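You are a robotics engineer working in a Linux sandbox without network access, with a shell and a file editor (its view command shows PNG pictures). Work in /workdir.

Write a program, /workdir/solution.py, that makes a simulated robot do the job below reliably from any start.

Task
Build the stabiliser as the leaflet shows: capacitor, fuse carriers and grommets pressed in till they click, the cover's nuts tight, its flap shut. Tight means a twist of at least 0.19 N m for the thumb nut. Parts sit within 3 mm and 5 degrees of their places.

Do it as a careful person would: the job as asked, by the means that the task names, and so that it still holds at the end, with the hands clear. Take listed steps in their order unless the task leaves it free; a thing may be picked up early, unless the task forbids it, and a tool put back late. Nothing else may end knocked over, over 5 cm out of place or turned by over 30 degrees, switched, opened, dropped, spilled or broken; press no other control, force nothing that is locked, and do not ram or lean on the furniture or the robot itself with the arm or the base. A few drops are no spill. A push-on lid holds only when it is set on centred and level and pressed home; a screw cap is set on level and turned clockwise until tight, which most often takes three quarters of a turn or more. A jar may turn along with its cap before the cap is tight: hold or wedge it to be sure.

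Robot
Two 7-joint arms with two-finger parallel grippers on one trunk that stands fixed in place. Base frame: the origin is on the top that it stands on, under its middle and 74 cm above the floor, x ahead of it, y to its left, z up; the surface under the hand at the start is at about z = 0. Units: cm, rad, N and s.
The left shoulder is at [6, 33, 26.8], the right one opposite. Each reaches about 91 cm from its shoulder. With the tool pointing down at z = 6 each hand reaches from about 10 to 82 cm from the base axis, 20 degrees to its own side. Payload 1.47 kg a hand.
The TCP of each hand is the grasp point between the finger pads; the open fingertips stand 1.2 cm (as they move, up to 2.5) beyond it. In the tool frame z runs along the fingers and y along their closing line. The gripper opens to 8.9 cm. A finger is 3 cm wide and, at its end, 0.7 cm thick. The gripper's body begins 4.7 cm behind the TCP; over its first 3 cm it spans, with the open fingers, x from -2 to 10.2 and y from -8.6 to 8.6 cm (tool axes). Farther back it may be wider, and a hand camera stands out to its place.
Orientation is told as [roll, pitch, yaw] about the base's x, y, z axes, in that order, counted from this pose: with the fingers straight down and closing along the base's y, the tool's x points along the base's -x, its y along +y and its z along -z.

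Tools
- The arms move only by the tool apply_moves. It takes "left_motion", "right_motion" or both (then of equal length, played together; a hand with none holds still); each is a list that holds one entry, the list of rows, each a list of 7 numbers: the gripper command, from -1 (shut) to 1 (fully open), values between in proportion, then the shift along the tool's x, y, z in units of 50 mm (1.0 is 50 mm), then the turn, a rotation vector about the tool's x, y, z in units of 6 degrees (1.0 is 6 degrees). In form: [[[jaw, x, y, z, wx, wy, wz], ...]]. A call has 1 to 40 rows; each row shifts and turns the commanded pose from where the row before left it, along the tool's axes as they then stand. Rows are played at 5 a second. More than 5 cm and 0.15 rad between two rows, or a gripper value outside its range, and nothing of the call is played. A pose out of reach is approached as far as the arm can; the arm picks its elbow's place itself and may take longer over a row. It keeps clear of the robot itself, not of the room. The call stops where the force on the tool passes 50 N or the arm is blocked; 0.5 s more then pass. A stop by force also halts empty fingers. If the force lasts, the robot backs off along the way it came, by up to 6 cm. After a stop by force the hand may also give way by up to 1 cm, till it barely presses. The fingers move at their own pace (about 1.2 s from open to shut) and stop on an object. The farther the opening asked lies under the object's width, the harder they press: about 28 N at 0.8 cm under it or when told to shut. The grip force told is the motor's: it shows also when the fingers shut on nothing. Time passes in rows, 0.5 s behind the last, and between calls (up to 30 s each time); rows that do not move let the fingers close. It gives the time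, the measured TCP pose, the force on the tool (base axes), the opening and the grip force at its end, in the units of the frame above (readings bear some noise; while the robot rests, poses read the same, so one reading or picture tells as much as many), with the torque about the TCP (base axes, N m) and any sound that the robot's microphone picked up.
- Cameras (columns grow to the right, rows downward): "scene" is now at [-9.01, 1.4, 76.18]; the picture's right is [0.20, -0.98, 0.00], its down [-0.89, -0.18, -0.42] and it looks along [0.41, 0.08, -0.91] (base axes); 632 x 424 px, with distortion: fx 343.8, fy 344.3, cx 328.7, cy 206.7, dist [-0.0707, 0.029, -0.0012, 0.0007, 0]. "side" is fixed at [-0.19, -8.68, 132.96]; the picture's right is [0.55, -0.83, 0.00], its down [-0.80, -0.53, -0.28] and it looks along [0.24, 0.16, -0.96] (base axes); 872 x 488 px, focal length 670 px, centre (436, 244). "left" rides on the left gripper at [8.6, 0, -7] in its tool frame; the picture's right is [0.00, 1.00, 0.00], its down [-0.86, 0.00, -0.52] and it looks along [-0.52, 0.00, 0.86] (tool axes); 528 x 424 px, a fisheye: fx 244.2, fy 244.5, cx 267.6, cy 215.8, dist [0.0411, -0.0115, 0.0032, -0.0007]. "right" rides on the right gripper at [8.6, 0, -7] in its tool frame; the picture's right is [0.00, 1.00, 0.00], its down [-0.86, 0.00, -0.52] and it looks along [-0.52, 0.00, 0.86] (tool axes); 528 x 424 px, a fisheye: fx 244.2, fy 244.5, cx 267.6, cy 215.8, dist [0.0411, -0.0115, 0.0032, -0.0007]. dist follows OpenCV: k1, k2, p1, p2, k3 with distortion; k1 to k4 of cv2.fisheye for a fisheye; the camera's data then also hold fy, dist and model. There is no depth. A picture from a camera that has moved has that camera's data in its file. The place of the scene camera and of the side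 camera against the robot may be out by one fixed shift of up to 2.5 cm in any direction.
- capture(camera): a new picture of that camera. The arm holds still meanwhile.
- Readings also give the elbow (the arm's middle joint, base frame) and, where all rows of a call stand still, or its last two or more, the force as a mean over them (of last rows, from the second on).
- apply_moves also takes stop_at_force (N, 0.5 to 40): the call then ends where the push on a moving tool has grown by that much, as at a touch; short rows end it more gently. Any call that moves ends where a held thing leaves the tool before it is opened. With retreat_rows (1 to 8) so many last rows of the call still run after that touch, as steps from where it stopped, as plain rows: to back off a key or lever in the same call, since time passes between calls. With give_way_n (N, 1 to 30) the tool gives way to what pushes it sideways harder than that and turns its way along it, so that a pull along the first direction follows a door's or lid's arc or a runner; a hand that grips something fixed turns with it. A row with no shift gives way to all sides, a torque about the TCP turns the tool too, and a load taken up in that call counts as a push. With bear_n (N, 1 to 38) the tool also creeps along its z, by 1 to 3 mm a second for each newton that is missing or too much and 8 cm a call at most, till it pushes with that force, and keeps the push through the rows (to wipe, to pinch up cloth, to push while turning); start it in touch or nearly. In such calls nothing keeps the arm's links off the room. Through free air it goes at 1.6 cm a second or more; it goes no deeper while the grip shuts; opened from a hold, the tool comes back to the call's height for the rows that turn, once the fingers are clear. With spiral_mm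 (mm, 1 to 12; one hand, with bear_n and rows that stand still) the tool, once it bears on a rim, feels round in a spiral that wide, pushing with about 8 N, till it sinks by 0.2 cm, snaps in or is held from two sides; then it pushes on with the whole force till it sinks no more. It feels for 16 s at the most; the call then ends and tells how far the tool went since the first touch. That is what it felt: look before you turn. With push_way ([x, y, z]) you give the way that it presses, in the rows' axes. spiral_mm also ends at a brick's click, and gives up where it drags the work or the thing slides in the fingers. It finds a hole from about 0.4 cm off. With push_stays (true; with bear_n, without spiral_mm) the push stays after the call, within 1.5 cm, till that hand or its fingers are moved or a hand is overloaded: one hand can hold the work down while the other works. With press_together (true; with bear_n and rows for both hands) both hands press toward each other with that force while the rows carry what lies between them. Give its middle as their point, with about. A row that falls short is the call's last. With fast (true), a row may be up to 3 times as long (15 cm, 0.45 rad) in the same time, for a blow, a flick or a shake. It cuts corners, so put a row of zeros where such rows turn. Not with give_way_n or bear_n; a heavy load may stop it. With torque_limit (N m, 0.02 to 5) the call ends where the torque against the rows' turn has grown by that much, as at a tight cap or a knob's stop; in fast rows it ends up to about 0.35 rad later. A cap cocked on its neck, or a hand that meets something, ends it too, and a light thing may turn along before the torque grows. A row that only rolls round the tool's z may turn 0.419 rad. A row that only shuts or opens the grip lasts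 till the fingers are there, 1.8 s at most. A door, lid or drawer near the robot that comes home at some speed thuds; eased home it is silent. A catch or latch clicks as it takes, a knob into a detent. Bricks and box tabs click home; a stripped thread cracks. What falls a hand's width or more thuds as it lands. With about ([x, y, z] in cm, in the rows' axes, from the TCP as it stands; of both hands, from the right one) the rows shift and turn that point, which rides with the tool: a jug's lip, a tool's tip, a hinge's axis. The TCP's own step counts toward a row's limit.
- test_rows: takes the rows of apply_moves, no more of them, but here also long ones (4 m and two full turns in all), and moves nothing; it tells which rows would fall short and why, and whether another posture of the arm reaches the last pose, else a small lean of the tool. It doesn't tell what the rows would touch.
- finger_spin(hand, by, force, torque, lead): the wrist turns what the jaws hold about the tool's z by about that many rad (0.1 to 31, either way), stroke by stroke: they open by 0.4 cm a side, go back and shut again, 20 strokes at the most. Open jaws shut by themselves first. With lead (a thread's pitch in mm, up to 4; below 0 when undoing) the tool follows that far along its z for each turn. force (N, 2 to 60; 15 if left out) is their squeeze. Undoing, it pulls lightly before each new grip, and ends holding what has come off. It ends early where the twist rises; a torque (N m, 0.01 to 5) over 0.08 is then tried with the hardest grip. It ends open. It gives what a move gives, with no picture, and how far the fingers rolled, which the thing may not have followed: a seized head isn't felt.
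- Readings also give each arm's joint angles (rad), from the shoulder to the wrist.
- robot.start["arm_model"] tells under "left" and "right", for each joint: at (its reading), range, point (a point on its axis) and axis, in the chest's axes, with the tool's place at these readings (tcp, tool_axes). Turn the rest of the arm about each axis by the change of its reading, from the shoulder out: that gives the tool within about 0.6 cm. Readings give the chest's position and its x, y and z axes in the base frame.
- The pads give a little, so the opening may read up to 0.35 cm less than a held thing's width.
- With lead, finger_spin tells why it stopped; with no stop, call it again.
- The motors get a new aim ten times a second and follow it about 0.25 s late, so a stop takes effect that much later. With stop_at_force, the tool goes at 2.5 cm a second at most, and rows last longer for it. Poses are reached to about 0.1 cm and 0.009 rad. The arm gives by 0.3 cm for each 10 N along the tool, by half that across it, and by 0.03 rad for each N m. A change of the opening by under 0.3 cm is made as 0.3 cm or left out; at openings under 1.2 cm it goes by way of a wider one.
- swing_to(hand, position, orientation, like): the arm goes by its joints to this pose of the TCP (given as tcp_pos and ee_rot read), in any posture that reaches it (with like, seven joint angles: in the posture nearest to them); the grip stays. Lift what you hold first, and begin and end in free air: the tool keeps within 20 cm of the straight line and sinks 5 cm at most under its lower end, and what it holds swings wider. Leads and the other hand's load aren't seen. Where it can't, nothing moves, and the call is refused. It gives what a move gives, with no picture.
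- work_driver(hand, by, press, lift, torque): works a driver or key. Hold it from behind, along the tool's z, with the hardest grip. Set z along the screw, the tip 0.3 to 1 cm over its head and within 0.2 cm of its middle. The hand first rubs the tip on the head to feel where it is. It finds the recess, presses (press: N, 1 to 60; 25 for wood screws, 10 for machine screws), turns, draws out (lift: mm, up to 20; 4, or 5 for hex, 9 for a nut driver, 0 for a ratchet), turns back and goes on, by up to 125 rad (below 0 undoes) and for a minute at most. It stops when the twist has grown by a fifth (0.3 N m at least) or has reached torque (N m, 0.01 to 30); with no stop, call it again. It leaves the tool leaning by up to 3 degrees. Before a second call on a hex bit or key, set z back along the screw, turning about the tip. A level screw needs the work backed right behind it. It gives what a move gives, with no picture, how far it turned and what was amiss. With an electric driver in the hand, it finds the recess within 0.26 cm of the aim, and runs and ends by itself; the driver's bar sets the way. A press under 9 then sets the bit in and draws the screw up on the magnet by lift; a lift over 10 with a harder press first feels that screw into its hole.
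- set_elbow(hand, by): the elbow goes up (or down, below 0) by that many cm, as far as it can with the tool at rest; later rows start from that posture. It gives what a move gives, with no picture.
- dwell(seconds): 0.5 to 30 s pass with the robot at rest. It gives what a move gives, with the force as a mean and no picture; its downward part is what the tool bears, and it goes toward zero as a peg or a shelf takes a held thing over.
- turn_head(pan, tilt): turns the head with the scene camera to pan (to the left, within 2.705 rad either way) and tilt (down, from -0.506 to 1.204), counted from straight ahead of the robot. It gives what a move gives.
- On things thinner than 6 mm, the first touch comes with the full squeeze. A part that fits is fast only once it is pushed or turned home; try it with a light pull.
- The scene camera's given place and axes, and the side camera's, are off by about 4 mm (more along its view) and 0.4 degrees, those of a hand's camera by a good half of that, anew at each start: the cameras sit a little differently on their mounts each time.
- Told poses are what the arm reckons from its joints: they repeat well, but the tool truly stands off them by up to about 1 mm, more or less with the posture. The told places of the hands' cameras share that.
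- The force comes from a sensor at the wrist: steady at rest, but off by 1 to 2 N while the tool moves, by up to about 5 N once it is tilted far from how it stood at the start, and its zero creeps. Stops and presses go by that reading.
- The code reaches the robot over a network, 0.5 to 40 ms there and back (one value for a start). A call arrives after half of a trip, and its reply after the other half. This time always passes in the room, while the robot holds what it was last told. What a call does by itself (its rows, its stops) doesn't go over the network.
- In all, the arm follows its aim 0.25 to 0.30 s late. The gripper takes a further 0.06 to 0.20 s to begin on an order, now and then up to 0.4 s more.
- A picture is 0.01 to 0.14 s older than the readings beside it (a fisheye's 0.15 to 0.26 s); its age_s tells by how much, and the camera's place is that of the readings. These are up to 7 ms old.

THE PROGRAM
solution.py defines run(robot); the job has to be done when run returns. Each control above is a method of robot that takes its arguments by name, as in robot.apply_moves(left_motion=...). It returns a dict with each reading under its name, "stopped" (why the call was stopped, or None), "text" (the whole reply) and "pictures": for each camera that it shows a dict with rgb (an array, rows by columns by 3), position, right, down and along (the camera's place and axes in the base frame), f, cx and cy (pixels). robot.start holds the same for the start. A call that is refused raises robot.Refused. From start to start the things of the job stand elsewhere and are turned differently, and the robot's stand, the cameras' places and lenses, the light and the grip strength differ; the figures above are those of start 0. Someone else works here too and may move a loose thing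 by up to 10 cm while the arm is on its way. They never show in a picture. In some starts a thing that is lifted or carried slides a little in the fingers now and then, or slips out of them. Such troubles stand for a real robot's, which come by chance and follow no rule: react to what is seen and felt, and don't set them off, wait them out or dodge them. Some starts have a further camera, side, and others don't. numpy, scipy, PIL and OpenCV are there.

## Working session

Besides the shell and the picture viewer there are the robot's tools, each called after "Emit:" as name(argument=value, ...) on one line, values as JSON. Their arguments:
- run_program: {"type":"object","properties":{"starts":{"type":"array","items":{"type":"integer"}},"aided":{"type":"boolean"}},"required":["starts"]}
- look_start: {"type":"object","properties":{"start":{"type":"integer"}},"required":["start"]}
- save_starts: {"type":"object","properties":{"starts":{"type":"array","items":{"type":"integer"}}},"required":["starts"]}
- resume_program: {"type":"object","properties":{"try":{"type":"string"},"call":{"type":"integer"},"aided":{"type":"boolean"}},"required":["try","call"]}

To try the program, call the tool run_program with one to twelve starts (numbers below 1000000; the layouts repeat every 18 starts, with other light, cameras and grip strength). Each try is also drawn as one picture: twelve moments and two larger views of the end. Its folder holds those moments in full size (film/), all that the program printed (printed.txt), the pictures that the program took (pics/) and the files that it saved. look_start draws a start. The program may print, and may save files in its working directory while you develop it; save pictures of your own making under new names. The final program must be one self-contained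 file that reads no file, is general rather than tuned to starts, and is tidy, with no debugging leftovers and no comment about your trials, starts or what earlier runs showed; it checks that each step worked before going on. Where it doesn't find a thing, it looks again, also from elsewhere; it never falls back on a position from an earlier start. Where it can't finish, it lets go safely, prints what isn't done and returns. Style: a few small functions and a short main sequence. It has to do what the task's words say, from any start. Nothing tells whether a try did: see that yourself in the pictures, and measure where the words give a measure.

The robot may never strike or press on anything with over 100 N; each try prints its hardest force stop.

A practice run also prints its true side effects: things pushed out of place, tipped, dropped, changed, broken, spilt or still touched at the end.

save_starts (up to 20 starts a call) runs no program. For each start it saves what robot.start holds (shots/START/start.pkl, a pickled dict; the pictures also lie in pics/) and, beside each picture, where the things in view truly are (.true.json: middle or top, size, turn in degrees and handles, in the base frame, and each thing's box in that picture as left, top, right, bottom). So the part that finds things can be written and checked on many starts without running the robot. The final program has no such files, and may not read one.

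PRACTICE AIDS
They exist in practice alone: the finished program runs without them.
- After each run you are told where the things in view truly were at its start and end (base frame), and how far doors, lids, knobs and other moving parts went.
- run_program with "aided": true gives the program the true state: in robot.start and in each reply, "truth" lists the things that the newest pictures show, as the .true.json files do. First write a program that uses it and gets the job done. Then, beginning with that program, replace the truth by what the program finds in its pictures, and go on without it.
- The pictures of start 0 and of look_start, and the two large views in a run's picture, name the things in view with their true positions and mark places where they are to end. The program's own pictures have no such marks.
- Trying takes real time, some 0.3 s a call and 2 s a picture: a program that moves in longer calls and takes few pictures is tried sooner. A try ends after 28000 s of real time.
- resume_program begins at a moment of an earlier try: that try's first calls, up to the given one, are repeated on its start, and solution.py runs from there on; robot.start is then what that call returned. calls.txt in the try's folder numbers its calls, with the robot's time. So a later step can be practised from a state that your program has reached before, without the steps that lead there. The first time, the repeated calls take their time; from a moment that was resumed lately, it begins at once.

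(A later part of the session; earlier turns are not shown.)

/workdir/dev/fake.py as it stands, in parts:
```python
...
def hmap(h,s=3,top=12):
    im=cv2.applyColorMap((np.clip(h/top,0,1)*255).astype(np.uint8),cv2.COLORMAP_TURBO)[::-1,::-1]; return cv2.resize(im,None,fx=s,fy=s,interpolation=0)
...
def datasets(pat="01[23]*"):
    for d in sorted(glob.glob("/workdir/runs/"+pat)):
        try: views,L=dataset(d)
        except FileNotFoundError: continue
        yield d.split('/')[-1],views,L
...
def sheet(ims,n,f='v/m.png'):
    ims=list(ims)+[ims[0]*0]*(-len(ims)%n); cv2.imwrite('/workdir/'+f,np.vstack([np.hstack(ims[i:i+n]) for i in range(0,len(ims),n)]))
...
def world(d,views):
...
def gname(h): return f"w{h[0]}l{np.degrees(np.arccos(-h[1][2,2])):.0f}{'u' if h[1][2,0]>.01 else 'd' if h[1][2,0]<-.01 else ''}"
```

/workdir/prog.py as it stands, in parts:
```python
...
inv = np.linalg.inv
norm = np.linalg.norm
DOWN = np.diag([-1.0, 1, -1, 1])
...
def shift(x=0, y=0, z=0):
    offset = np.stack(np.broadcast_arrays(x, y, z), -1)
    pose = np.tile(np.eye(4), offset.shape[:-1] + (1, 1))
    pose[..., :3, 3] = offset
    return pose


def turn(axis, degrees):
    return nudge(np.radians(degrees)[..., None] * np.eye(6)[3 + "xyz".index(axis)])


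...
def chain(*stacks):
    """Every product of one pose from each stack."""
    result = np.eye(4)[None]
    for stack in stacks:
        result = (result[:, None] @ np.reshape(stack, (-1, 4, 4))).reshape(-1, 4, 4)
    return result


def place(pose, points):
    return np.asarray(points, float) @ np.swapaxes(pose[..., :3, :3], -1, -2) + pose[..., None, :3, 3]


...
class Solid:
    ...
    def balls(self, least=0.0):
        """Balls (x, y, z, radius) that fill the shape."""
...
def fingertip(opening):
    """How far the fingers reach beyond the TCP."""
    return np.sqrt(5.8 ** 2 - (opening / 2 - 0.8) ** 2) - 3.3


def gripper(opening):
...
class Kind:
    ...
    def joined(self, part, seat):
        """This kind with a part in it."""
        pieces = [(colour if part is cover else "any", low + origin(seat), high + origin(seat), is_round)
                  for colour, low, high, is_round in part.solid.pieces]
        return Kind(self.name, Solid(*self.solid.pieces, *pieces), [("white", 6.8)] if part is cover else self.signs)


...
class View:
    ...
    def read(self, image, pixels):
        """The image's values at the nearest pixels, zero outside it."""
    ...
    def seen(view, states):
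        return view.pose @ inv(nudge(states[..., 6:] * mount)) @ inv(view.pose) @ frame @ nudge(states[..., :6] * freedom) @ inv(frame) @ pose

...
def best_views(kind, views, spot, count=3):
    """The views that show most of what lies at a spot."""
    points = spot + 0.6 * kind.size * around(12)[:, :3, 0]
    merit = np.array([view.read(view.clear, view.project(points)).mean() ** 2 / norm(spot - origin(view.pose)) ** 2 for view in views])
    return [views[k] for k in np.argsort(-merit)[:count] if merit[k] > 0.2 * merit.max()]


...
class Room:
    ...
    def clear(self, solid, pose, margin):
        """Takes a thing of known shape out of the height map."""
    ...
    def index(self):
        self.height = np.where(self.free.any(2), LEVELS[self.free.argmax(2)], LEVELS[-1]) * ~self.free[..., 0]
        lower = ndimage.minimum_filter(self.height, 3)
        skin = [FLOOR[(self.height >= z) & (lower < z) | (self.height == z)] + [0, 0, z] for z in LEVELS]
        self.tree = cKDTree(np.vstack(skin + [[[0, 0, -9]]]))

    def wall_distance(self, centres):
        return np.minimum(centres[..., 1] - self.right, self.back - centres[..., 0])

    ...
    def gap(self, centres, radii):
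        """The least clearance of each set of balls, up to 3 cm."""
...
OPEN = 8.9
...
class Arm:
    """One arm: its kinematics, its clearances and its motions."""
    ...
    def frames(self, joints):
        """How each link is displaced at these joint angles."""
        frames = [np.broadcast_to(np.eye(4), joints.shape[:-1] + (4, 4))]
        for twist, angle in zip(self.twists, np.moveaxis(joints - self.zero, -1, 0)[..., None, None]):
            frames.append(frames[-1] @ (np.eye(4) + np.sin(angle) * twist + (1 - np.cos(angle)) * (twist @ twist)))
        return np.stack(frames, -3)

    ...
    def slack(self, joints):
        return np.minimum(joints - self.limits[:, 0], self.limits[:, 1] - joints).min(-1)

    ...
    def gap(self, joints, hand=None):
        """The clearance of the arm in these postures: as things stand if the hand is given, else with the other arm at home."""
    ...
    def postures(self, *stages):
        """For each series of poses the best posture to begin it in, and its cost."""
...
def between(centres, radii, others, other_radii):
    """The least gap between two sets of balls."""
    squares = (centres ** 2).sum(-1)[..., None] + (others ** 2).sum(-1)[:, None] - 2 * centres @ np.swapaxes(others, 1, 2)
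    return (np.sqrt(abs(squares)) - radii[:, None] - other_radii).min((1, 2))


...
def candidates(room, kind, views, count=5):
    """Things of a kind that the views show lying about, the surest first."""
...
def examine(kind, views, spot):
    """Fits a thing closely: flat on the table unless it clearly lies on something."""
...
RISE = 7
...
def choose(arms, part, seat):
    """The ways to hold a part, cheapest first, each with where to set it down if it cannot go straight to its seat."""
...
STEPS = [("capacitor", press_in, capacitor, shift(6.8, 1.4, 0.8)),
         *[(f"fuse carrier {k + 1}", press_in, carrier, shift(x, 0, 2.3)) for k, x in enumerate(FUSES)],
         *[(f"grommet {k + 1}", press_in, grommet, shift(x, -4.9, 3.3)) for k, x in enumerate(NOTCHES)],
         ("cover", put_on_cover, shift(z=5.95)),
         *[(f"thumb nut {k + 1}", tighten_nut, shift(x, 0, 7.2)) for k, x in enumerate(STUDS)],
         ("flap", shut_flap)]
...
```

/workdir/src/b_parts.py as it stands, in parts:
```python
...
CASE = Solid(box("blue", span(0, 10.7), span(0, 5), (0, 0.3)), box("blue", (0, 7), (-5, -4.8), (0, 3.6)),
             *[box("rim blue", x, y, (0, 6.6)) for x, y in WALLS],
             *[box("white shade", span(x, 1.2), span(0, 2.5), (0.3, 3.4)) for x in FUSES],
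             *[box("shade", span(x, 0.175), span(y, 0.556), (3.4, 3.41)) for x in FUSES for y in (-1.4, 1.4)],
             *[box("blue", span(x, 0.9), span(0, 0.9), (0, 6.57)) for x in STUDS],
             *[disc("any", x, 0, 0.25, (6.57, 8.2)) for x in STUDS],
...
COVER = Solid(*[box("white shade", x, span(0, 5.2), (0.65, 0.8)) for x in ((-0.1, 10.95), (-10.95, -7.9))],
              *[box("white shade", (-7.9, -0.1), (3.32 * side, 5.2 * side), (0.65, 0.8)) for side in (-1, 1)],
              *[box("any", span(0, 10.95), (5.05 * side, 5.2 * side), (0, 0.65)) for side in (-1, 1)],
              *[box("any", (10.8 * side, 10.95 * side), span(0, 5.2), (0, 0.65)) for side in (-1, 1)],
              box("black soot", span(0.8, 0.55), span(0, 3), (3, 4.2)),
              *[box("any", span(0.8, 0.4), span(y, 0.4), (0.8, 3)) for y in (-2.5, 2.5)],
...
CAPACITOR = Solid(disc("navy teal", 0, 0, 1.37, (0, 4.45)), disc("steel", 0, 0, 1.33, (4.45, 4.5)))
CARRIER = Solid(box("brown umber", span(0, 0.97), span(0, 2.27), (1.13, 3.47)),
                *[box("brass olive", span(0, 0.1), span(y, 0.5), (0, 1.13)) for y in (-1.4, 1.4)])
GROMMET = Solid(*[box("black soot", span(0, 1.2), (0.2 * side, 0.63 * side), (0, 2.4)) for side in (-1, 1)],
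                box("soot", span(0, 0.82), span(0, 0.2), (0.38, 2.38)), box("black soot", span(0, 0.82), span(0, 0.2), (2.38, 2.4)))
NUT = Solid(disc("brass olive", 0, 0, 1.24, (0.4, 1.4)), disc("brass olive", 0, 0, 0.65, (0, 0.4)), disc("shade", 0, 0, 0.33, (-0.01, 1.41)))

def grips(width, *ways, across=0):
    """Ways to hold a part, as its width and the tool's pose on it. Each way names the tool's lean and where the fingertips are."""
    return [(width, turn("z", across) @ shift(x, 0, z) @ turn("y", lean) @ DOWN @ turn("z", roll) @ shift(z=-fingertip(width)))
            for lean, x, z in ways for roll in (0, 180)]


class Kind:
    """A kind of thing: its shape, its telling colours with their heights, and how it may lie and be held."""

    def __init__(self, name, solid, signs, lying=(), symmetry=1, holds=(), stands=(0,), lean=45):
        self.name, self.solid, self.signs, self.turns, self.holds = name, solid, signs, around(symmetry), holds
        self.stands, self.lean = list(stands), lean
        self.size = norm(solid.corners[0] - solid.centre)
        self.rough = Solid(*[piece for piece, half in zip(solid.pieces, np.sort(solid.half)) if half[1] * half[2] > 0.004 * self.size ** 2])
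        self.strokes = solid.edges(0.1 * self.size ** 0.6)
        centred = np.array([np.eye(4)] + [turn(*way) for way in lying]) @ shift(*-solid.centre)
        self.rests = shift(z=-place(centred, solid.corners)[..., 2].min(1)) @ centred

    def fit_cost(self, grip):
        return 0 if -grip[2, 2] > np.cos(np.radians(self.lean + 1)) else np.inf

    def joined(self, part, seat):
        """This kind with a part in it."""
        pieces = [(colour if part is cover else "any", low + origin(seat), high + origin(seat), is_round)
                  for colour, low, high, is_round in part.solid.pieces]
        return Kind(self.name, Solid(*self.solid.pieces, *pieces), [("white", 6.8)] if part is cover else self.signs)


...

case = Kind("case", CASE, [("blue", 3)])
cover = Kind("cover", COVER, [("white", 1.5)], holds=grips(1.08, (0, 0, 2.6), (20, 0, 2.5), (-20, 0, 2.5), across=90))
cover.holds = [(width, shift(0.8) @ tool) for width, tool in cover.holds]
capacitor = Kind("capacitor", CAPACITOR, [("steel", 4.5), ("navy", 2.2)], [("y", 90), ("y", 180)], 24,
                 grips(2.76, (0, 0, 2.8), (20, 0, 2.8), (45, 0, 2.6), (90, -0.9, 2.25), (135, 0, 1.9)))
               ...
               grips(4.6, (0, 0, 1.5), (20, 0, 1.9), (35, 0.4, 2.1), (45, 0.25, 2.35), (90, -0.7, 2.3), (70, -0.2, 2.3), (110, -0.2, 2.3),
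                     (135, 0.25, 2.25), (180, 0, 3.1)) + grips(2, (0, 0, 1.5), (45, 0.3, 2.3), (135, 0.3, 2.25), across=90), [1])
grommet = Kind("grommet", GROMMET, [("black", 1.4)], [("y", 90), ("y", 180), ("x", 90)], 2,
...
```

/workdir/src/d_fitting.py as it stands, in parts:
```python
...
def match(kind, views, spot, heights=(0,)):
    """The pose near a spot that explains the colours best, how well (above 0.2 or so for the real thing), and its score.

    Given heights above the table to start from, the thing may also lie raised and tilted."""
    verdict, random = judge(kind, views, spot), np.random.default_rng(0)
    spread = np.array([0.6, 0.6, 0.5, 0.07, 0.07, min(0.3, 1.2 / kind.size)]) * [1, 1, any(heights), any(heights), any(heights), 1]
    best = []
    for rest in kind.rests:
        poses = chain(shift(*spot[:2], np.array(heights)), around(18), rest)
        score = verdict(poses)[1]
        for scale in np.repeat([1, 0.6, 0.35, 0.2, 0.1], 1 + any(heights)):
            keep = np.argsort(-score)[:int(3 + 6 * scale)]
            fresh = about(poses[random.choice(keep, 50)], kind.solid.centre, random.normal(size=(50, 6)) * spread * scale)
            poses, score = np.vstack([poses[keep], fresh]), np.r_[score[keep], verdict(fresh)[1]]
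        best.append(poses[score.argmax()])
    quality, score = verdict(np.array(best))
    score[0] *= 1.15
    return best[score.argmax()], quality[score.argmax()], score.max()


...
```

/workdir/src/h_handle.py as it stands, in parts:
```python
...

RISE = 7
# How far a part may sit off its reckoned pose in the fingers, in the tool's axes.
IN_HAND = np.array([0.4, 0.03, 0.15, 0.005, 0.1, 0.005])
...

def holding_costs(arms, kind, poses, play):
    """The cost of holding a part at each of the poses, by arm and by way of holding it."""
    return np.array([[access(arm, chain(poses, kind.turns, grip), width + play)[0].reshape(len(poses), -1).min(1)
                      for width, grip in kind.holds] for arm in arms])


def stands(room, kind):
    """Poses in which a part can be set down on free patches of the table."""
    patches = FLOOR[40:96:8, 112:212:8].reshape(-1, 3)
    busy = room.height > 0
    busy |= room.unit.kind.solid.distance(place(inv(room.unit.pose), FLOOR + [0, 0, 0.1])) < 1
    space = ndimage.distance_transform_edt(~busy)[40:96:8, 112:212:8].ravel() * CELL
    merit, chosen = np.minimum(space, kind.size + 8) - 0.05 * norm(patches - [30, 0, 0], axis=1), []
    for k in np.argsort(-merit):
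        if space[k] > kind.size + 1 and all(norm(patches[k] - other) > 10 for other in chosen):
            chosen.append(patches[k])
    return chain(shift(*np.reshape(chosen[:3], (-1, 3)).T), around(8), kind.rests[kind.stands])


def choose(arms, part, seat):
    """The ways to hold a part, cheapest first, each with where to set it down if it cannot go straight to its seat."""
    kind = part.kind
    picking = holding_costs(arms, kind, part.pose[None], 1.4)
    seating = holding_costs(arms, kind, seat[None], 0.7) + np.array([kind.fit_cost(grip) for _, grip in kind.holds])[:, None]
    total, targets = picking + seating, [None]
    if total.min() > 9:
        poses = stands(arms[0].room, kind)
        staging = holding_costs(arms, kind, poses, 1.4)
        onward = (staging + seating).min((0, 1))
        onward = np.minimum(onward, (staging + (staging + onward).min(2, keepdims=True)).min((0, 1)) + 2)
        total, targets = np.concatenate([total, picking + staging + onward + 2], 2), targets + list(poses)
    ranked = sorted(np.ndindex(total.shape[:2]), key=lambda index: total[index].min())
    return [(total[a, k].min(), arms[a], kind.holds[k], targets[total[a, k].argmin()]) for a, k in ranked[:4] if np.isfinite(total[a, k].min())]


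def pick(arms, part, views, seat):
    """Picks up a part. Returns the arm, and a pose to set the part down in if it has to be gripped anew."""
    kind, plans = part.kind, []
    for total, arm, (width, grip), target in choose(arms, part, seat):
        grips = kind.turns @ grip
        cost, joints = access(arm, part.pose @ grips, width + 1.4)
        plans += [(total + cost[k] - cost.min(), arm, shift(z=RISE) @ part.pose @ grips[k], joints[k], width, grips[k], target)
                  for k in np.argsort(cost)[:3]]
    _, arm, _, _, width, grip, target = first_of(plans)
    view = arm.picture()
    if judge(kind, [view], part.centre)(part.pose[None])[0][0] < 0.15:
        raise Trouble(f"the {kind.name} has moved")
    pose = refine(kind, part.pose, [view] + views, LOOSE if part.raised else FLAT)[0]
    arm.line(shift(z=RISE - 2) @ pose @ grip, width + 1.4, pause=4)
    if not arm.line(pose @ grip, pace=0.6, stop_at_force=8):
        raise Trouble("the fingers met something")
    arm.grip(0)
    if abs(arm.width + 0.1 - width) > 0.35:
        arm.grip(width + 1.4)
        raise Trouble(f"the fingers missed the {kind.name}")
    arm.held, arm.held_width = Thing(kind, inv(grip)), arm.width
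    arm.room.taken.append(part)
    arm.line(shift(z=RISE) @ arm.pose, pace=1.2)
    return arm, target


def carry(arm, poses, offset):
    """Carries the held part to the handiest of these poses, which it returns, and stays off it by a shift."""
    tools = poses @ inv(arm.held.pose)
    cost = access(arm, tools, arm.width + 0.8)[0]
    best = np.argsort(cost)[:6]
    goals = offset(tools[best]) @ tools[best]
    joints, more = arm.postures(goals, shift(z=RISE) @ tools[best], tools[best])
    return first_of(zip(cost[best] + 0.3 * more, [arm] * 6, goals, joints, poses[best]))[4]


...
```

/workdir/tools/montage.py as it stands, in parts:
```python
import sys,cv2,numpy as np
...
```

```bash
cd /workdir && cat >> dev/fake.py <<'E'
def worst(room,tool,opening):
    b=gripper(opening).balls(); c=place(tool,b[:,:3]); g=np.array([room.gap(c[i:i+1],b[i:i+1,3]) for i in range(len(b))]); k=g.argmin()
    return f"{g[k]:.2f} ball {b[k]} at {c[k]} (case {place(inv(room.unit.pose),c[k:k+1])[0]})"
E
cat > /tmp/t.py <<'E'
from fake import *
for d,views,L in datasets("013_start18"):
    room,arms,sv=world(d,views)
    room.unit.kind=room.unit.kind.joined(capacitor,STEPS[0][-1])
    for name,step,kind,seat in STEPS[1:3]:
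        th=next(candidates(room,kind,sv)); th=examine(kind,best_views(kind,views,th.centre,2),th.centre); room.clear(kind.solid,th.pose,.9); room.taken.append(th)
        for P,play,ks in((th.pose,1.4,(5,8,10)),(room.unit.pose@seat,.7,(5,7))):
            for k in ks:
                w,g=kind.holds[k]
                for T in chain(P,kind.turns,g):
                    if T[2,2]<0: print(name,gname((w,g)),worst(room,T,w+play))
        room.unit.kind=room.unit.kind.joined(kind,seat)
    cv2.imwrite('v/m.png',hmap(room.height[:120,90:270],5))
E
tools/py /tmp/t.py
```

```text
fuse carrier 1 w4.6l35d 0.06 ball [ 0.   2.8 -8.   3. ] at [26.97 45.72  7.28] (case [-29.36  -6.28   7.28])
fuse carrier 1 w4.6l90u 0.51 ball [-1.15  3.35  1.72  0.35] at [22.4  35.47  0.86] (case [-18.66  -9.65   0.86])
fuse carrier 1 w4.6l70u 0.58 ball [1.15 3.35 1.72 0.35] at [24.44 36.79  0.93] (case [-20.2   -7.77   0.93])
fuse carrier 1 w4.6l35d -0.81 ball [ 9.  -0.  -8.   2.2] at [28.53  4.33  7.68] (case [11.58  0.    7.68])
fuse carrier 1 w4.6l35d -0.40 ball [ 9.  -0.  -8.   2.2] at [31.66 31.51  7.68] (case [-15.78   0.     7.68])
fuse carrier 1 w4.6l45d -1.10 ball [ 9.  -0.  -8.   2.2] at [28.51  4.11  5.57] (case [11.8   0.    5.57])
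fuse carrier 1 w4.6l45d -1.36 ball [ 9.  -0.  -8.   2.2] at [31.68 31.73  5.57] (case [-16.     0.     5.57])
fuse carrier 2 w4.6l35d -1.83 ball [ 0.   0.  -7.4  3. ] at [31.21 18.08  6.93] (case [-2.38  1.09  6.94])
fuse carrier 2 w4.6l90u -0.75 ball [ 0.   -5.   -2.93  1.  ] at [34.41  9.43  5.51] (case [5.84 5.25 5.51])
fuse carrier 2 w4.6l70u -0.81 ball [ 0.88 -3.62 -1.31  0.62] at [33.59 11.76  3.86] (case [3.62 4.17 3.86])
fuse carrier 2 w4.6l35d -0.65 ball [ 9.  -0.  -8.   2.2] at [28.99  8.3   7.68] (case [7.58 0.   7.68])
fuse carrier 2 w4.6l35d 0.61 ball [ 1.15 -3.    1.85  0.35] at [27.75 23.83  4.11] (case [-7.7  -3.    4.11])
fuse carrier 2 w4.6l45d -1.73 ball [ 9.  -0.  -8.   2.2] at [28.96  8.09  5.57] (case [7.8  0.   5.57])
fuse carrier 2 w4.6l45d 0.45 ball [ 0.88 -3.27 -1.18  0.62] at [27.68 25.58  6.49] (case [-9.43 -3.27  6.49])
```

```bash
cd /workdir && python - <<'E'
s=open('src/b_parts.py').read()
i=s.index('def grips(')
j=s.index('class Kind')
s=s[:i]+'''def grips(width, *ways, frame=np.eye(4)):
    """Ways to hold a part, as its width and the tool's pose on it. Each way names the tool's lean and where the fingertips are."""
    return [(width, frame @ shift(x, 0, z) @ turn("y", lean) @ DOWN @ turn("z", roll) @ shift(z=-fingertip(width)))
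            for lean, x, z in ways for roll in (0, 180)]


'''+s[j:]
s=s.replace('''(-20, 0, 2.5), across=90))
cover.holds = [(width, shift(0.8) @ tool) for width, tool in cover.holds]
''','''(-20, 0, 2.5), frame=shift(0.8) @ ACROSS))
''').replace('''(135, 0.3, 2.25), across=90), [1])''','''(135, 0.3, 2.25), frame=ACROSS)
               + grips(3.47, (0, 0, -0.7), frame=shift(z=1.735) @ turn("y", 90) @ ACROSS), [1])''').replace('across=90','frame=ACROSS').replace('''case = Kind("case"''','''ACROSS = turn("z", 90)
case = Kind("case"''')
open('src/b_parts.py','w').write(s)
E
cat > /tmp/t.py <<'E'
from fake import *
for d,views,L in datasets():
    room,arms,sv=world(d,views); out=[]
    for name,step,*a in STEPS[:-1]:
        kind=a[0] if len(a)==2 else cover if name=='cover' else nut; seat=a[-1]; th=None
        for c in candidates(room,kind,sv):
            th=examine(kind,best_views(kind,views,c.centre,2),c.centre)
            if th: break
        if th:
            room.clear(kind.solid,th.pose,.9); room.taken.append(th)
            R=choose(arms,th,room.unit.pose@seat)
            out.append(f"{name[:3]}{'^' if th.raised else ''} "+(' '.join(f"{c:.1f}{arm.side[0]}{gname(h)}{'' if t is None else '*'}" for c,arm,h,t in R[:1]) or f'NONE{th.centre}'))
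        else: out.append(name[:3]+' unseen')
        room.unit.kind=room.unit.kind.joined(kind,seat)
    print(int(d.split('start')[1])%18,' | '.join(out),flush=True)
E
tools/py /tmp/t.py
```

```text
3 cap 1.2rw2.76l0 | fus NONE[8.63 8.81 0.97] | fus NONE[ 8.59 21.78  0.97] | gro 2.5lw1.27l20d | gro 1.4rw1.27l0 | cov^ 2.3rw1.08l20d | thu 1.9rw2.48l0 | thu 1.1lw2.48l0
5 cap 2.9lw2.76l0 | fus 7.1rw4.6l110d* | fus 3.7rw4.6l45d | gro 4.1lw1.27l45d | gro 3.8lw1.27l45u | cov^ 5.6rw1.08l20d* | thu NONE[ 21.67 -45.93   0.71] | thu unseen
0 cap 1.2rw2.76l0 | fus 8.1lw4.6l70u* | fus NONE[37.86 13.09  0.97] | gro 0.6rw1.27l0 | gro 0.5rw1.27l0 | cov^ 1.1lw1.08l0 | thu 1.1rw2.48l0 | thu 1.1rw2.48l0
2 cap 1.4rw2.76l0 | fus 0.9rw4.6l20u | fus 1.7lw4.6l35u | gro 0.4rw1.27l0 | gro^ NONE[39.72 32.44  0.35] | cov^ 1.0rw1.08l0 | thu 0.9lw2.48l0 | thu 0.9rw2.48l0Traceback (most recent call last):
  File "/tmp/t.py", line 11, in <module>
    R=choose(arms,th,room.unit.pose@seat)
  File "/workdir/prog.py", line 953, in choose
    staging = holding_costs(arms, kind, poses, 1.4)
  File "/workdir/prog.py", line 928, in holding_costs
    return np.array([[access(arm, chain(poses, kind.turns, grip), width + play)[0].reshape(len(poses), -1).min(1)
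                      ~~~~~~~~~~~~~~~~~~~~~~~~~~~~~~~~~~~~~~~~~~~~~~~~~~~~~~~~~~~~~~~~~~~~^^^^^^^^^^^^^^^^
ValueError: cannot reshape array of size 0 into shape (0,newaxis)
```

```bash
cd /workdir && cat >> dev/fake.py <<'E'
def explain(arms,kind,P,play=1.4,lim=-1.5):
    room=arms[0].room
    for w,g in kind.holds:
        Ts=chain(P,kind.turns,g); Ts=Ts[(Ts[:,2,2]<-.45)&(abs(Ts[:,2,1])<.3)]
        if not len(Ts): continue
        b=gripper(w+play).balls(); gp=np.min([room.gap(place(shift(z=z)@Ts,b[:,:3]),b[:,3]) for z in (0,1.5,4)],0); T=Ts[gp.argmax()]
        if gp.max()>lim: print('  ',gname((w,g)),f'{gp.max():.2f}',worst(room,T,w+play).split('(')[0],[a.postures(shift(z=RISE)@T[None],T[None])[1] for a in arms])
E
cat > /tmp/t.py <<'E'
from fake import *
ims=[]
for pat,kind,c in (('012_start21',carrier,(8.6,8.8)),('012_start21',carrier,(8.6,21.8)),('013_start18',carrier,(37.9,13.1)),('012_start23',nut,(21.7,-45.9)),('013_start20',grommet,(39.7,32.4))):
  for d,views,L in datasets(pat):
    room,arms,sv=world(d,views); c=np.r_[c,1]
    th=examine(kind,best_views(kind,views,c,2),c); room.clear(kind.solid,th.pose,.9); print(d,th.centre,room.right)
    explain(arms,kind,th.pose)
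    ims.append(hmap(room.height[:130,40:270],2))
sheet(ims[1:],2)
E
tools/py /tmp/t.py
```

```text
012_start21 [8.63 8.81 0.97] -49.099999999999966
   w4.6l90u -1.16 -1.16 ball [ 0.    6.7  -5.53  1.  ] at [4.1  3.84 8.11]  [array([2.06]), array([inf])]
   w4.6l90d -1.16 -1.16 ball [ 0.   -6.7  -5.53  1.  ] at [4.1  3.84 8.11]  [array([1.92]), array([inf])]
   w4.6l70u -0.22 -0.22 ball [ 0.    6.7  -4.93  1.  ] at [5.78 2.03 7.57]  [array([0.63]), array([2.56])]
   w4.6l70d -0.22 -0.22 ball [ 0.   -6.7  -4.93  1.  ] at [5.78 2.03 7.57]  [array([1.11]), array([2.37])]
   w4.6l110u 0.58 0.58 ball [-1.15 -3.35  1.72  0.35] at [10.6  11.61  0.93]  [array([inf]), array([inf])]
   w4.6l110d 0.58 0.58 ball [1.15 3.35 1.72 0.35] at [10.6  11.61  0.93]  [array([inf]), array([inf])]
   w4.6l135u 0.47 0.47 ball [-1.15 -3.35  1.72  0.35] at [10.6  11.61  0.82]  [array([inf]), array([inf])]
   w4.6l135d -0.06 -0.06 ball [ 9.  -0.  -8.   2.2] at [-0.29 18.45  2.14]  [array([inf]), array([inf])]
   w3.47l90 -0.59 -0.59 ball [-4.6  0.6 -9.1  2. ] at [ 5.66  5.24 11.79]  [array([2.33]), array([inf])]
012_start21 [ 8.59 21.78  0.97] -49.099999999999966
   w4.6l45d -1.50 -1.50 ball [ 0.   0.  -7.4  3. ] at [15.6  19.18  8.08]  [array([1.52]), array([inf])]
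   w4.6l90u 0.51 0.51 ball [1.15 3.35 1.72 0.35] at [ 9.04 18.05  0.86]  [array([inf]), array([inf])]
   w4.6l90d 0.51 0.51 ball [-1.15 -3.35  1.72  0.35] at [ 9.04 18.05  0.86]  [array([inf]), array([inf])]
   w4.6l70u 0.58 0.58 ball [1.15 3.35 1.72 0.35] at [ 9.16 18.    0.93]  [array([inf]), array([inf])]
   w4.6l70d 0.58 0.58 ball [-1.15 -3.35  1.72  0.35] at [ 9.16 18.    0.93]  [array([inf]), array([inf])]
   w4.6l110u -1.05 -1.05 ball [ 0.   -6.7  -5.53  1.  ] at [ 8.94 28.8   8.13]  [array([inf]), array([inf])]
   w4.6l110d -1.05 -1.05 ball [ 0.    6.7  -5.53  1.  ] at [ 8.94 28.8   8.13]  [array([inf]), array([inf])]
   w3.47l90 -1.01 -1.01 ball [ 9.  -0.  -8.   2.2] at [11.73 30.22 10.69]  [array([inf]), array([inf])]
   w3.47l90 0.43 0.43 ball [ 1.15 -2.79  1.91  0.35] at [10.81 19.74  0.78]  [array([inf]), array([inf])]
013_start18 [37.86 13.09  0.97] -48.69999999999997
   w4.6l45d -1.38 -1.38 ball [-0.88  3.62 -1.31  0.62] at [32.66 12.44  3.15]  [array([inf]), array([inf])]
   w4.6l90u -0.73 -0.73 ball [ 0.   -5.   -2.93  1.  ] at [34.42  9.42  5.51]  [array([inf]), array([0.23])]
   w4.6l90d -0.73 -0.73 ball [ 0.    5.   -2.93  1.  ] at [34.42  9.42  5.51]  [array([0.52]), array([0.41])]
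   w4.6l70u -0.79 -0.79 ball [ 0.88 -3.62 -1.31  0.62] at [33.59 11.75  3.86]  [array([3.24]), array([0.33])]
   w4.6l70d -0.79 -0.79 ball [-0.88  3.62 -1.31  0.62] at [33.59 11.75  3.86]  [array([3.06]), array([0.54])]
   w4.6l110u -0.01 -0.01 ball [ 1.15 -3.35  1.72  0.35] at [34.7  11.27  1.71]  [array([1.47]), array([0.31])]
   w4.6l110d -0.01 -0.01 ball [-1.15  3.35  1.72  0.35] at [34.7  11.27  1.71]  [array([0.26]), array([0.47])]
   w4.6l135u 0.45 0.45 ball [ 1.15 -3.35  1.72  0.35] at [35.13 10.95  2.45]  [array([inf]), array([inf])]
   w4.6l135d -0.06 -0.06 ball [ 9.  -0.  -8.   2.2] at [48.39  5.24  2.14]  [array([inf]), array([inf])]
   w3.47l90 -0.87 -0.87 ball [ 0.    3.63 -2.74  1.  ] at [34.95 15.26  5.43]  [array([0.62]), array([1.25])]
   w3.47l90 -0.87 -0.87 ball [ 0.   -3.63 -2.74  1.  ] at [34.95 15.26  5.43]  [array([0.41]), array([0.29])]
012_start23 [ 21.68 -45.93   0.71] -63.89999999999992
   w2.48l0 0.41 0.41 ball [-1.15  2.29  2.04  0.35] at [ 19.12 -45.81   0.76]  [array([inf]), array([inf])]
   w2.48l0 0.41 0.41 ball [ 1.15 -2.29  2.04  0.35] at [ 19.12 -45.81   0.76]  [array([inf]), array([inf])]
   w2.48l20u 0.39 0.39 ball [-1.15 -2.29  2.04  0.35] at [ 20.21 -48.26   0.74]  [array([inf]), array([1.14])]
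   w2.48l20d 0.39 0.39 ball [1.15 2.29 2.04 0.35] at [ 20.21 -48.26   0.74]  [array([inf]), array([0.98])]
013_start20 [39.5  32.32 -0.01] -58.69999999999993
   w1.27l0 -0.56 -0.56 ball [ 1.15 -1.69  2.13  0.35] at [39.38 30.29 -0.21]  [array([1.17]), array([0.35])]
   w1.27l0 -0.56 -0.56 ball [-1.15  1.69  2.13  0.35] at [39.38 30.29 -0.21]  [array([1.34]), array([0.44])]
   w1.27l20u -0.64 -0.64 ball [-1.15 -1.69  2.13  0.35] at [41.42 31.5  -0.29]  [array([1.52]), array([inf])]
   w1.27l20d -0.64 -0.64 ball [1.15 1.69 2.13 0.35] at [41.42 31.5  -0.29]  [array([1.23]), array([inf])]
   w1.27l45u -0.88 -0.88 ball [-1.15  1.69  2.13  0.35] at [39.38 30.29 -0.53]  [array([1.96]), array([1.26])]
   w2.4l0 -0.55 -0.55 ball [1.15 2.25 2.04 0.35] at [38.16 30.18 -0.2 ]  [array([1.22]), array([0.59])]
   w2.4l0 -0.55 -0.55 ball [-1.15 -2.25  2.04  0.35] at [38.16 30.18 -0.2 ]  [array([1.48]), array([0.33])]
   w2.4l25u -0.87 -0.87 ball [-1.15  2.25  2.04  0.35] at [36.96 32.24 -0.52]  [array([1.19]), array([inf])]
   w2.4l25d -0.87 -0.87 ball [ 1.15 -2.25  2.04  0.35] at [36.96 32.24 -0.52]  [array([1.39]), array([inf])]
   w2.4l45u -0.89 -0.89 ball [-1.15  2.25  2.04  0.35] at [36.71 32.67 -0.54]  [array([inf]), array([inf])]
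   w2.4l45d -1.05 -1.05 ball [ 9.  -0.  -8.   2.2] at [32.08 44.64  1.15]  [array([inf]), array([inf])]
```

View /workdir/v/m.png

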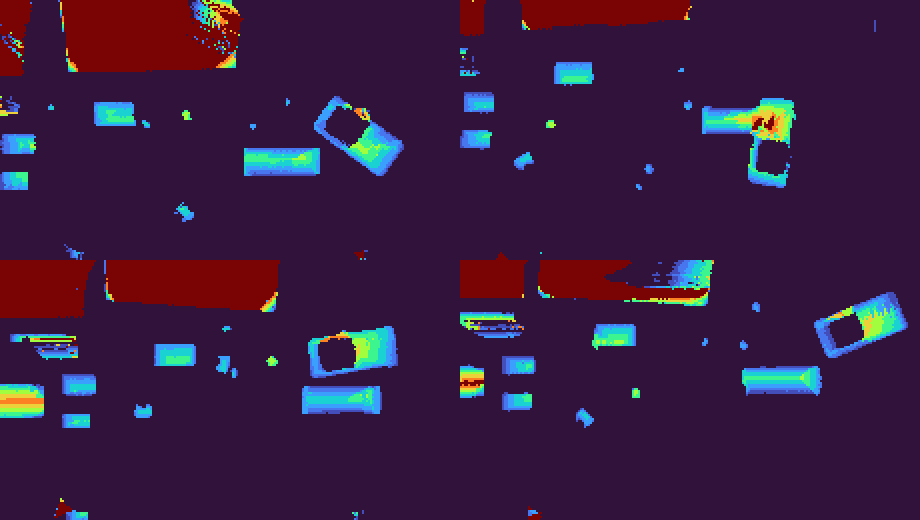

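```bash
cd /workdir && cat >> dev/fake.py <<'E'
def why(arm,T):
    st=T[None]; self=arm
    rate=Arm.rate; got=[]
    def r(s,j,re): got.append((j,re)); return rate(s,j,re)
    Arm.rate=r; arm.postures(st); Arm.rate=rate
    J,R=got[0]; seen=[]
    for j,re in zip(J,R):
        if not re or any(abs(j-k).max()<.3 for k in seen): continue
        seen.append(j); joints=j[None]
        balls = gripper(4.0).balls(1.5)
        body, tips = self.body(joints), place(self.frames(joints)[:, 7] @ self.tool, balls[:, :3])
        centres, radii = np.concatenate([body, tips], 1), np.r_[self.radii, balls[:, 3]]
        outer, inner = np.r_[self.link >= 6, np.ones(len(balls), bool)], self.link <= 2
        other, palm = self.other, gripper(OPEN).balls(3)
        theirs = np.vstack([other.body(other.home), place(other.frames(other.home)[7] @ other.tool, palm[:, :3])])
        gaps = [self.room.gap(body[:, ~inner], self.radii[~inner]), (self.room.wall_distance(body) - self.radii).min(1),
                between(centres, radii, theirs[None], np.r_[other.radii, palm[:, 3]] + 1),
                between(centres[:, outer], radii[outer], body[:, inner], self.radii[inner])]
        print('   ',arm.side,j,f'slack {arm.slack(j):.2f} room/wall/other/self',np.ravel(gaps))
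E
cat > /tmp/t.py <<'E'
from fake import *
for pat,c in (('012_start23',(21.7,-45.9)),('012_start21',(8.6,21.8))):
  for d,views,L in datasets(pat):
    room,arms,sv=world(d,views); print(d,arms[0].limits.T)
    for z in (2.5,9.5):
      for yaw in (0,180):
        print(z,yaw)
        for a in arms: why(a,shift(*c,z)@turn('z',yaw)@DOWN)
E
tools/py /tmp/t.py | cut -c1-130 | awk 'NR<70'
```

```text
012_start23 [[-3.05 -2.02 -3.05 -0.05 -3.05 -1.66 -3.05]
 [ 3.05  2.06  3.05  3.16  3.05  3.11  3.05]]
2.5 0
    right [-0.69 -0.45  0.   -3.1   0.    0.41  2.45] slack -3.05 room/wall/other/self [ 3.   12.51 36.08  0.6 ]
    right [-0.94 -0.47  0.45 -3.12  0.48  0.45  2.17] slack -3.06 room/wall/other/self [ 3.   12.51 36.56 -0.18]
    right [-0.43 -0.47 -0.45 -3.12 -0.48  0.45  2.73] slack -3.06 room/wall/other/self [ 3.    9.98 35.98  0.2 ]
    right [-1.35 -0.63  1.04  3.11  1.01  0.65  1.84] slack 0.05 room/wall/other/self [ 3.   12.51 30.61 -1.29]
    right [-0.03 -0.63 -1.04  3.11 -1.01  0.65  3.07] slack -0.02 room/wall/other/self [ 3.    7.06 37.23  0.97]
2.5 180
    right [-0.69 -0.45 -0.   -3.1   0.    0.41 -0.69] slack -3.05 room/wall/other/self [ 3.   12.5  36.08  0.6 ]
    right [-0.94 -0.47  0.45 -3.12  0.48  0.45 -0.97] slack -3.06 room/wall/other/self [ 3.   12.5  36.56 -0.18]
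    right [-0.43 -0.47 -0.45 -3.12 -0.48  0.45 -0.41] slack -3.06 room/wall/other/self [ 3.    9.98 35.98  0.19]
    right [-1.35 -0.63  1.04  3.11  1.01  0.65 -1.3 ] slack 0.05 room/wall/other/self [ 3.   12.5  30.61 -1.3 ]
    right [-0.03 -0.63 -1.04  3.11 -1.01  0.65 -0.07] slack 0.05 room/wall/other/self [ 3.    7.06 37.23  0.97]
9.5 0
    right [-0.69 -0.85  0.    3.11  0.    0.88  2.45] slack 0.04 room/wall/other/self [ 3.   12.51 33.52  3.25]
    right [-0.96 -0.89  0.38  3.1   0.37  0.92  2.2 ] slack 0.06 room/wall/other/self [ 3.   12.51 28.22  1.76]
    right [-0.41 -0.89 -0.38  3.1  -0.37  0.92  2.71] slack 0.06 room/wall/other/self [ 3.   10.22 34.44  3.12]
    right [-1.35 -1.1   0.86  3.06  0.83  1.16  1.86] slack 0.10 room/wall/other/self [-1.05 12.51 20.09  0.84]
    right [-0.02 -1.1  -0.86  3.06 -0.83  1.16  3.05] slack 0.01 room/wall/other/self [ 3.    7.24 37.37  3.69]
9.5 180
    right [-0.69 -0.85  0.    3.11  0.    0.88 -0.69] slack 0.04 room/wall/other/self [ 3.   12.5  33.51  3.25]
    right [-0.96 -0.89  0.38  3.1   0.37  0.92 -0.94] slack 0.06 room/wall/other/self [ 3.   12.5  28.21  1.75]
    right [-0.42 -0.89 -0.38  3.1  -0.37  0.92 -0.43] slack 0.06 room/wall/other/self [ 3.   10.21 34.43  3.12]
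    right [-1.35 -1.1   0.86  3.06  0.83  1.16 -1.28] slack 0.10 room/wall/other/self [-1.05 12.5  20.09  0.83]
    right [-0.02 -1.1  -0.86  3.06 -0.83  1.16 -0.09] slack 0.10 room/wall/other/self [ 3.    7.24 37.37  3.68]
012_start21 [[-3.05 -2.02 -3.05 -0.05 -3.05 -1.66 -3.05]
 [ 3.05  2.06  3.05  3.16  3.05  3.11  3.05]]
2.5 0
    right [ 1.52  0.55 -0.    1.92  0.    0.68 -1.62] slack 1.24 room/wall/other/self [-1.24  9.11 -8.33 28.88]
    right [ 0.94  0.67  0.65  1.89 -0.57  0.77 -1.25] slack 1.27 room/wall/other/self [ 0.82  9.11 -8.33 25.99]
    right [ 2.11  0.67 -0.65  1.89  0.57  0.77 -1.99] slack 0.94 room/wall/other/self [-8.    5.71 -8.34 29.45]
    right [-0.96 -0.71  2.41  1.88  0.65  0.8  -2.04] slack 0.64 room/wall/other/self [-7.95  9.11 -8.34 27.56]
    right [-2.28 -0.71 -2.41  1.88 -0.65  0.8  -1.2 ] slack 0.64 room/wall/other/self [ 0.82  4.78 -8.33 28.62]
2.5 180
    right [1.52 0.55 0.   1.92 0.   0.68 1.52] slack 1.24 room/wall/other/self [-1.24  9.11 -8.34 28.88]
    right [ 0.94  0.67  0.65  1.89 -0.57  0.77  1.9 ] slack 1.16 room/wall/other/self [ 0.82  9.11 -8.34 25.99]
    right [ 2.11  0.67 -0.65  1.89  0.57  0.77  1.15] slack 0.94 room/wall/other/self [-8.    5.71 -8.34 29.45]
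    right [-0.96 -0.71  2.41  1.88  0.65  0.8   1.1 ] slack 0.64 room/wall/other/self [-7.95  9.11 -8.34 27.56]
    right [-2.28 -0.71 -2.41  1.88 -0.65  0.8   1.94] slack 0.64 room/wall/other/self [ 0.82  4.78 -8.34 28.62]
9.5 0
    left [ 1.34 -1.85  0.   -2.94  0.    1.65 -1.8 ] slack -2.89 room/wall/other/self [ 3.   51.49 32.2  -2.51]
    left [ 1.12 -1.89  0.49 -2.96  0.47  1.72 -2.11] slack -2.91 room/wall/other/self [ 3.   54.27 32.21 -3.72]
    left [ 1.56 -1.88 -0.49 -2.96 -0.47  1.72 -1.49] slack -2.91 room/wall/other/self [ 3.   45.37 32.2  -2.36]
    left [-1.59  1.88  2.67 -2.96 -0.45  1.72 -1.51] slack -2.91 room/wall/other/self [ 3.   45.79 32.2  -2.36]
    left [-2.01  1.88 -2.67 -2.96  0.45  1.72 -2.09] slack -2.91 room/wall/other/self [ 3.   50.58 32.21 -1.53]
    right [ 1.52  0.42 -0.    1.89  0.    0.83 -1.62] slack 1.27 room/wall/other/self [-1.25  9.11 -8.34 29.04]
    right [ 0.89  0.53  0.72  1.87 -0.44  0.9  -1.32] slack 1.29 room/wall/other/self [ 3.    9.11 -8.34 26.  ]
    right [ 2.16  0.53 -0.72  1.87  0.44  0.9  -1.91] slack 0.90 room/wall/other/self [-7.48  5.43 -8.34 29.46]
    right [-0.85 -0.62  2.25  1.86  0.58  0.95 -2.  ] slack 0.80 room/wall/other/self [-7.39  9.11 -8.34 27.  ]
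    right [-2.39 -0.62 -2.25  1.86 -0.58  0.95 -1.23] slack 0.66 room/wall/other/self [ 3.    4.19 -8.33 28.79]
9.5 180
    left [ 1.34 -1.85 -0.   -2.94 -0.    1.65  1.34] slack -2.89 room/wall/other/self [ 3.   51.48 32.22 -2.51]
    left [ 1.12 -1.89  0.49 -2.96  0.47  1.73  1.04] slack -2.91 room/wall/other/self [ 3.   54.27 32.22 -3.72]
    left [ 1.56 -1.89 -0.49 -2.96 -0.47  1.73  1.65] slack -2.91 room/wall/other/self [ 3.   45.4  32.22 -2.36]
    left [-1.59  1.88  2.67 -2.96 -0.45  1.72  1.63] slack -2.91 room/wall/other/self [ 3.   45.82 32.22 -2.37]
    left [-2.01  1.88 -2.67 -2.96  0.45  1.72  1.05] slack -2.91 room/wall/other/self [ 3.   50.58 32.22 -1.53]
    right [1.52 0.42 0.   1.89 0.   0.83 1.52] slack 1.27 room/wall/other/self [-1.25  9.11 -8.34 29.04]
    right [ 0.89  0.53  0.72  1.87 -0.44  0.9   1.82] slack 1.24 room/wall/other/self [ 3.    9.11 -8.34 25.99]
    right [ 2.16  0.53 -0.72  1.87  0.44  0.9   1.23] slack 0.90 room/wall/other/self [-7.48  5.43 -8.34 29.46]
    right [-0.85 -0.61  2.25  1.86  0.58  0.95  1.14] slack 0.80 room/wall/other/self [-7.39  9.11 -8.34 27.  ]
    right [-2.39 -0.61 -2.25  1.86 -0.58  0.95  1.91] slack 0.66 room/wall/other/self [ 3.    4.19 -8.34 28.79]
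```

```bash
cd /workdir && python - <<'E'
s=open('src/b_parts.py').read()
i=s.index('ACROSS =')
s=s[:i]+'''ACROSS = turn("z", 90)
case = Kind("case", CASE, [("blue", 3)])
cover = Kind("cover", COVER, [("white", 1.5)],
             holds=grips(1.08, (0, 0, 2.6), (20, -0.3, 2.5), (-20, 0.3, 2.5), (-33, 0.5, 2.6), (-45, 0.7, 2.7), frame=shift(0.8) @ ACROSS))
capacitor = Kind("capacitor", CAPACITOR, [("steel", 4.5), ("navy", 2.2)], [("y", 90), ("y", 180)], 24,
                 grips(2.76, (0, 0, 2.8), (20, -0.2, 2.8), (45, 0, 2.6), (90, -0.9, 2.25), (135, 0, 1.9)))
carrier = Kind("fuse carrier", CARRIER, [("brown", 1.6)], [("y", 90), ("y", 180), ("x", 90)], 2,
               grips(4.6, (0, 0, 1.5), (20, 0, 1.9), (35, 0.4, 2.1), (45, 0.3, 2.35), (57, 0.1, 2.3), (70, -0.2, 2.3), (90, -0.7, 2.3),
                     (110, -0.2, 2.3), (123, 0.1, 2.3), (135, 0.3, 2.2), (180, 0, 3.1))
               + grips(2, (0, 0, 1.5), (45, 0.3, 2.3), (135, 0.3, 2.25), frame=ACROSS)
               + grips(3.47, (0, 0, -0.7), frame=shift(z=1.735) @ turn("y", 90) @ ACROSS), [1])
grommet = Kind("grommet", GROMMET, [("black", 1.4)], [("y", 90), ("y", 180), ("x", 90)], 2,
               grips(1.27, (0, 0, 0.7), (20, -0.1, 0.9), (33, -0.1, 1.1), (45, 0.1, 1.3), (90, -0.6, 1.2), (135, 0.1, 1.1), (180, 0, 1.7))
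               + grips(2.4, (0, 0, 0.7), (25, 0, 0.9), (45, 0.6, 1.3), frame=ACROSS))
nut = Kind("thumb nut", NUT, [("brass", 1.1)], [("y", 90), ("y", 180)], 24,
           grips(2.48, (0, 0, 0.3), (15, -0.3, 0.65), (30, -0.6, 1), (45, -0.6, 1.3)), lean=0)
'''
open('src/b_parts.py','w').write(s)
def sub(f,a,b,n=1):
    s=open(f).read(); assert s.count(a)==n,(f,a,s.count(a)); open(f,'w').write(s.replace(a,b))
sub('src/d_fitting.py','''            poses, score = np.vstack([poses[keep], fresh])''','''            fresh[:, 2, 3] -= np.minimum(place(fresh, kind.solid.corners)[..., 2].min(1), 0)
            poses, score = np.vstack([poses[keep], fresh])''')
s=open('src/h_handle.py').read()
s=s.replace('width + 1.4','width + PLAY').replace('part.pose[None], 1.4)','part.pose[None])').replace('seat[None], 0.7)','seat[None])').replace('poses, 1.4)','poses)').replace('poses, play)','poses)').replace('width + play','width + PLAY').replace('arm.width + 0.8','arm.width + PLAY').replace('RISE = 7\n','RISE, PLAY = 7, 1.0\n')
s=s.replace('''    merit, chosen = np.minimum(space, kind.size + 8) - 0.05 * norm(patches - [30, 0, 0], axis=1), []
    for k in np.argsort(-merit):
        if space[k] > kind.size + 1 and all(norm(patches[k] - other) > 10 for other in chosen):
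''','''    merit, chosen = np.minimum(space, kind.size + 8) - 0.05 * norm(patches - [30, 0, 0], axis=1), []
    for k in np.argsort(-merit):
        if not chosen or space[k] > kind.size + 1 and all(norm(patches[k] - other) > 10 for other in chosen):
''')
open('src/h_handle.py','w').write(s)
E
cat > /tmp/t.py <<'E'
from fake import *
for d,views,L in datasets():
    room,arms,sv=world(d,views); out=[]
    for name,step,*a in STEPS[:-1]:
        kind=a[0] if len(a)==2 else cover if name=='cover' else nut; seat=a[-1]; th=None
        for c in candidates(room,kind,sv):
            th=examine(kind,best_views(kind,views,c.centre,2),c.centre)
            if th: break
        if th:
            room.clear(kind.solid,th.pose,.9); room.taken.append(th)
            R=choose(arms,th,room.unit.pose@seat)
            out.append(f"{name[:3]}{'^' if th.raised and kind is not cover else ''} "+(' '.join(f"{c:.1f}{arm.side[0]}{gname(h).split('l')[1]}{'' if t is None else '*'}" for c,arm,h,t in R[:1]) or f'NONE{th.centre}'))
        else: out.append(name[:3]+' unseen')
        room.unit.kind=room.unit.kind.joined(kind,seat)
    print(int(d.split('start')[1])%18,' | '.join(out),flush=True)
E
tools/py /tmp/t.py
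```

```text
3 cap 1.5r0 | fus NONE[8.63 8.81 0.97] | fus NONE[ 8.59 21.78  0.97] | gro 2.5l20d | gro 1.2r0 | cov 2.3r20d | thu 2.0r0 | thu 1.2l0
5 cap 2.9l20d | fus 7.7r110d* | fus 4.0r45d | gro 3.2l33d | gro 3.4l33u | cov 5.6r20d* | thu NONE[ 21.67 -45.93   0.71] | thu unseen
0 cap 1.5r0 | fus 8.3l57u* | fus 8.7l110d* | gro 0.6r0 | gro 0.5r0 | cov 1.1l0 | thu^ 0.5r0 | thu 1.2r0
2 cap 1.7r0 | fus 0.9r20u | fus 1.7l35u | gro 0.4r0 | gro 1.2r20d | cov 1.3r0 | thu 1.0l0 | thu 1.0r0
6 cap 1.4l0 | fus 2.8r20d | fus 3.4r35u | gro 1.9l20d | gro 2.7r20d | cov 5.0r20d* | thu NONE[ 57.59 -46.32   0.71] | thu^ 5.8l30u*
8 cap 1.8l0 | fus NONE[36.38 14.18  0.97] | fus NONE[ 34.66 -13.09   0.97] | gro 0.5l0 | gro 0.4r0 | cov 0.7r0 | thu 1.2r0 | thu 1.0r0
9 cap 1.8r20d | fus 6.6r90d* | fus^ NONE[59.36 24.04  1.09] | gro 0.5l0 | gro 0.4l0 | cov 1.3r0 | thu NONE[ 39.78 -12.61   0.71] | thu unseen
10 cap 1.5r0 | fus NONE[ 44.07 -18.7    0.97] | fus NONE[ 47.79 -14.39   0.97] | gro 0.4l0 | gro 0.5r0 | cov 1.9l20u | thu 1.0l0 | thu 1.1l0
12 cap 1.4r0 | fus 6.9l90u* | fus 8.4r123d* | gro 0.5l0 | gro 0.8r0 | cov NONE[ 31.66 -33.08   4.79] | thu 1.1r0 | thu unseen
13 cap 2.5l20d | fus 6.8l90d* | fus 6.5l90u* | gro 1.8l20d | gro 1.0r0 | cov 2.0l0 | thu 1.1r0 | thu NONE[ 42.92 -42.81   0.71]
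14 cap 1.3l0 | fus 8.4r110d* | fus 8.1l90d* | gro 0.7l0 | gro 1.2l0 | cov 2.0r20d | thu 3.1r0 | thu 1.8r0
15 cap 1.4l0 | fus 6.8r90* | fus 6.8r90* | gro 3.4l20u | gro 1.5r0 | cov 0.8r0 | thu 2.8r0 | thu 1.0l0
17 cap 1.5l0 | fus 10.8l123d* | fus 7.6r110d* | gro 1.6l0 | gro 0.6l0 | cov 0.9r0 | thu 6.0r30d* | thu unseen
```

Emit:
run_program(starts=[4], aided=true)

```text
start 4: the program ran to its end; ended at 899 s after 391 calls; force stops 0; side effects: none; picture: runs/014_start4/film.png
truly, at the start (base frame, cm): stabiliser case middle [32.3, 5.6, 4.1], turned 4.0 degrees; painted cover middle [45.4, -29.9, 2.1], turned 52.0 degrees; capacitor middle [27.9, 33.4, 2.3], turned -177.0 degrees; fuse carrier middle [42.4, -4.1, 1.0], turned -77.0 degrees; fuse carrier middle [34.3, 31.8, 1.0], turned 0.0 degrees; cable grommet middle [44.7, 34.9, 1.2], turned -104.0 degrees; cable grommet middle [20.8, 27.7, 1.2], turned 51.0 degrees; thumb nut middle [37.4, -13.9, 0.7], turned 108.0 degrees; thumb nut middle [43.8, -15.3, 0.7], turned 62.0 degrees; punch holder middle [45.1, 55.0, 2.8], turned -90.0 degrees; stripper plate middle [35.6, 50.0, 0.5], turned -90.0 degrees; leaflet middle [64.4, 19.0, 13.3], turned -91.0 degrees; die plate middle [26.6, 50.0, 0.7], turned -90.0 degrees; leaflet middle [62.4, 70.0, 13.3], turned -90.0 degrees
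truly, at the end (base frame, cm): stabiliser case middle [32.2, 5.5, 4.1], turned 3.0 degrees; painted cover middle [32.2, 5.6, 8.0], turned -87.0 degrees; capacitor middle [39.0, 7.3, 3.1], turned 58.0 degrees; fuse carrier middle [26.2, 5.1, 4.1], turned 3.0 degrees; fuse carrier middle [30.1, 5.3, 4.1], turned 3.0 degrees; cable grommet middle [33.9, 0.7, 4.5], turned -177.0 degrees; cable grommet middle [38.5, 1.0, 4.5], turned 3.0 degrees; thumb nut middle [22.7, 5.0, 7.9], turned 29.0 degrees; thumb nut middle [41.8, 6.0, 7.9], turned 81.0 degrees
truly, parts that move: fuse flap turns from 0 (shut) to 110 (open) degrees: 114.1 at the start, -0 to 115 on the way, -0 at the end
```

View /workdir/runs/014_start4/film.png

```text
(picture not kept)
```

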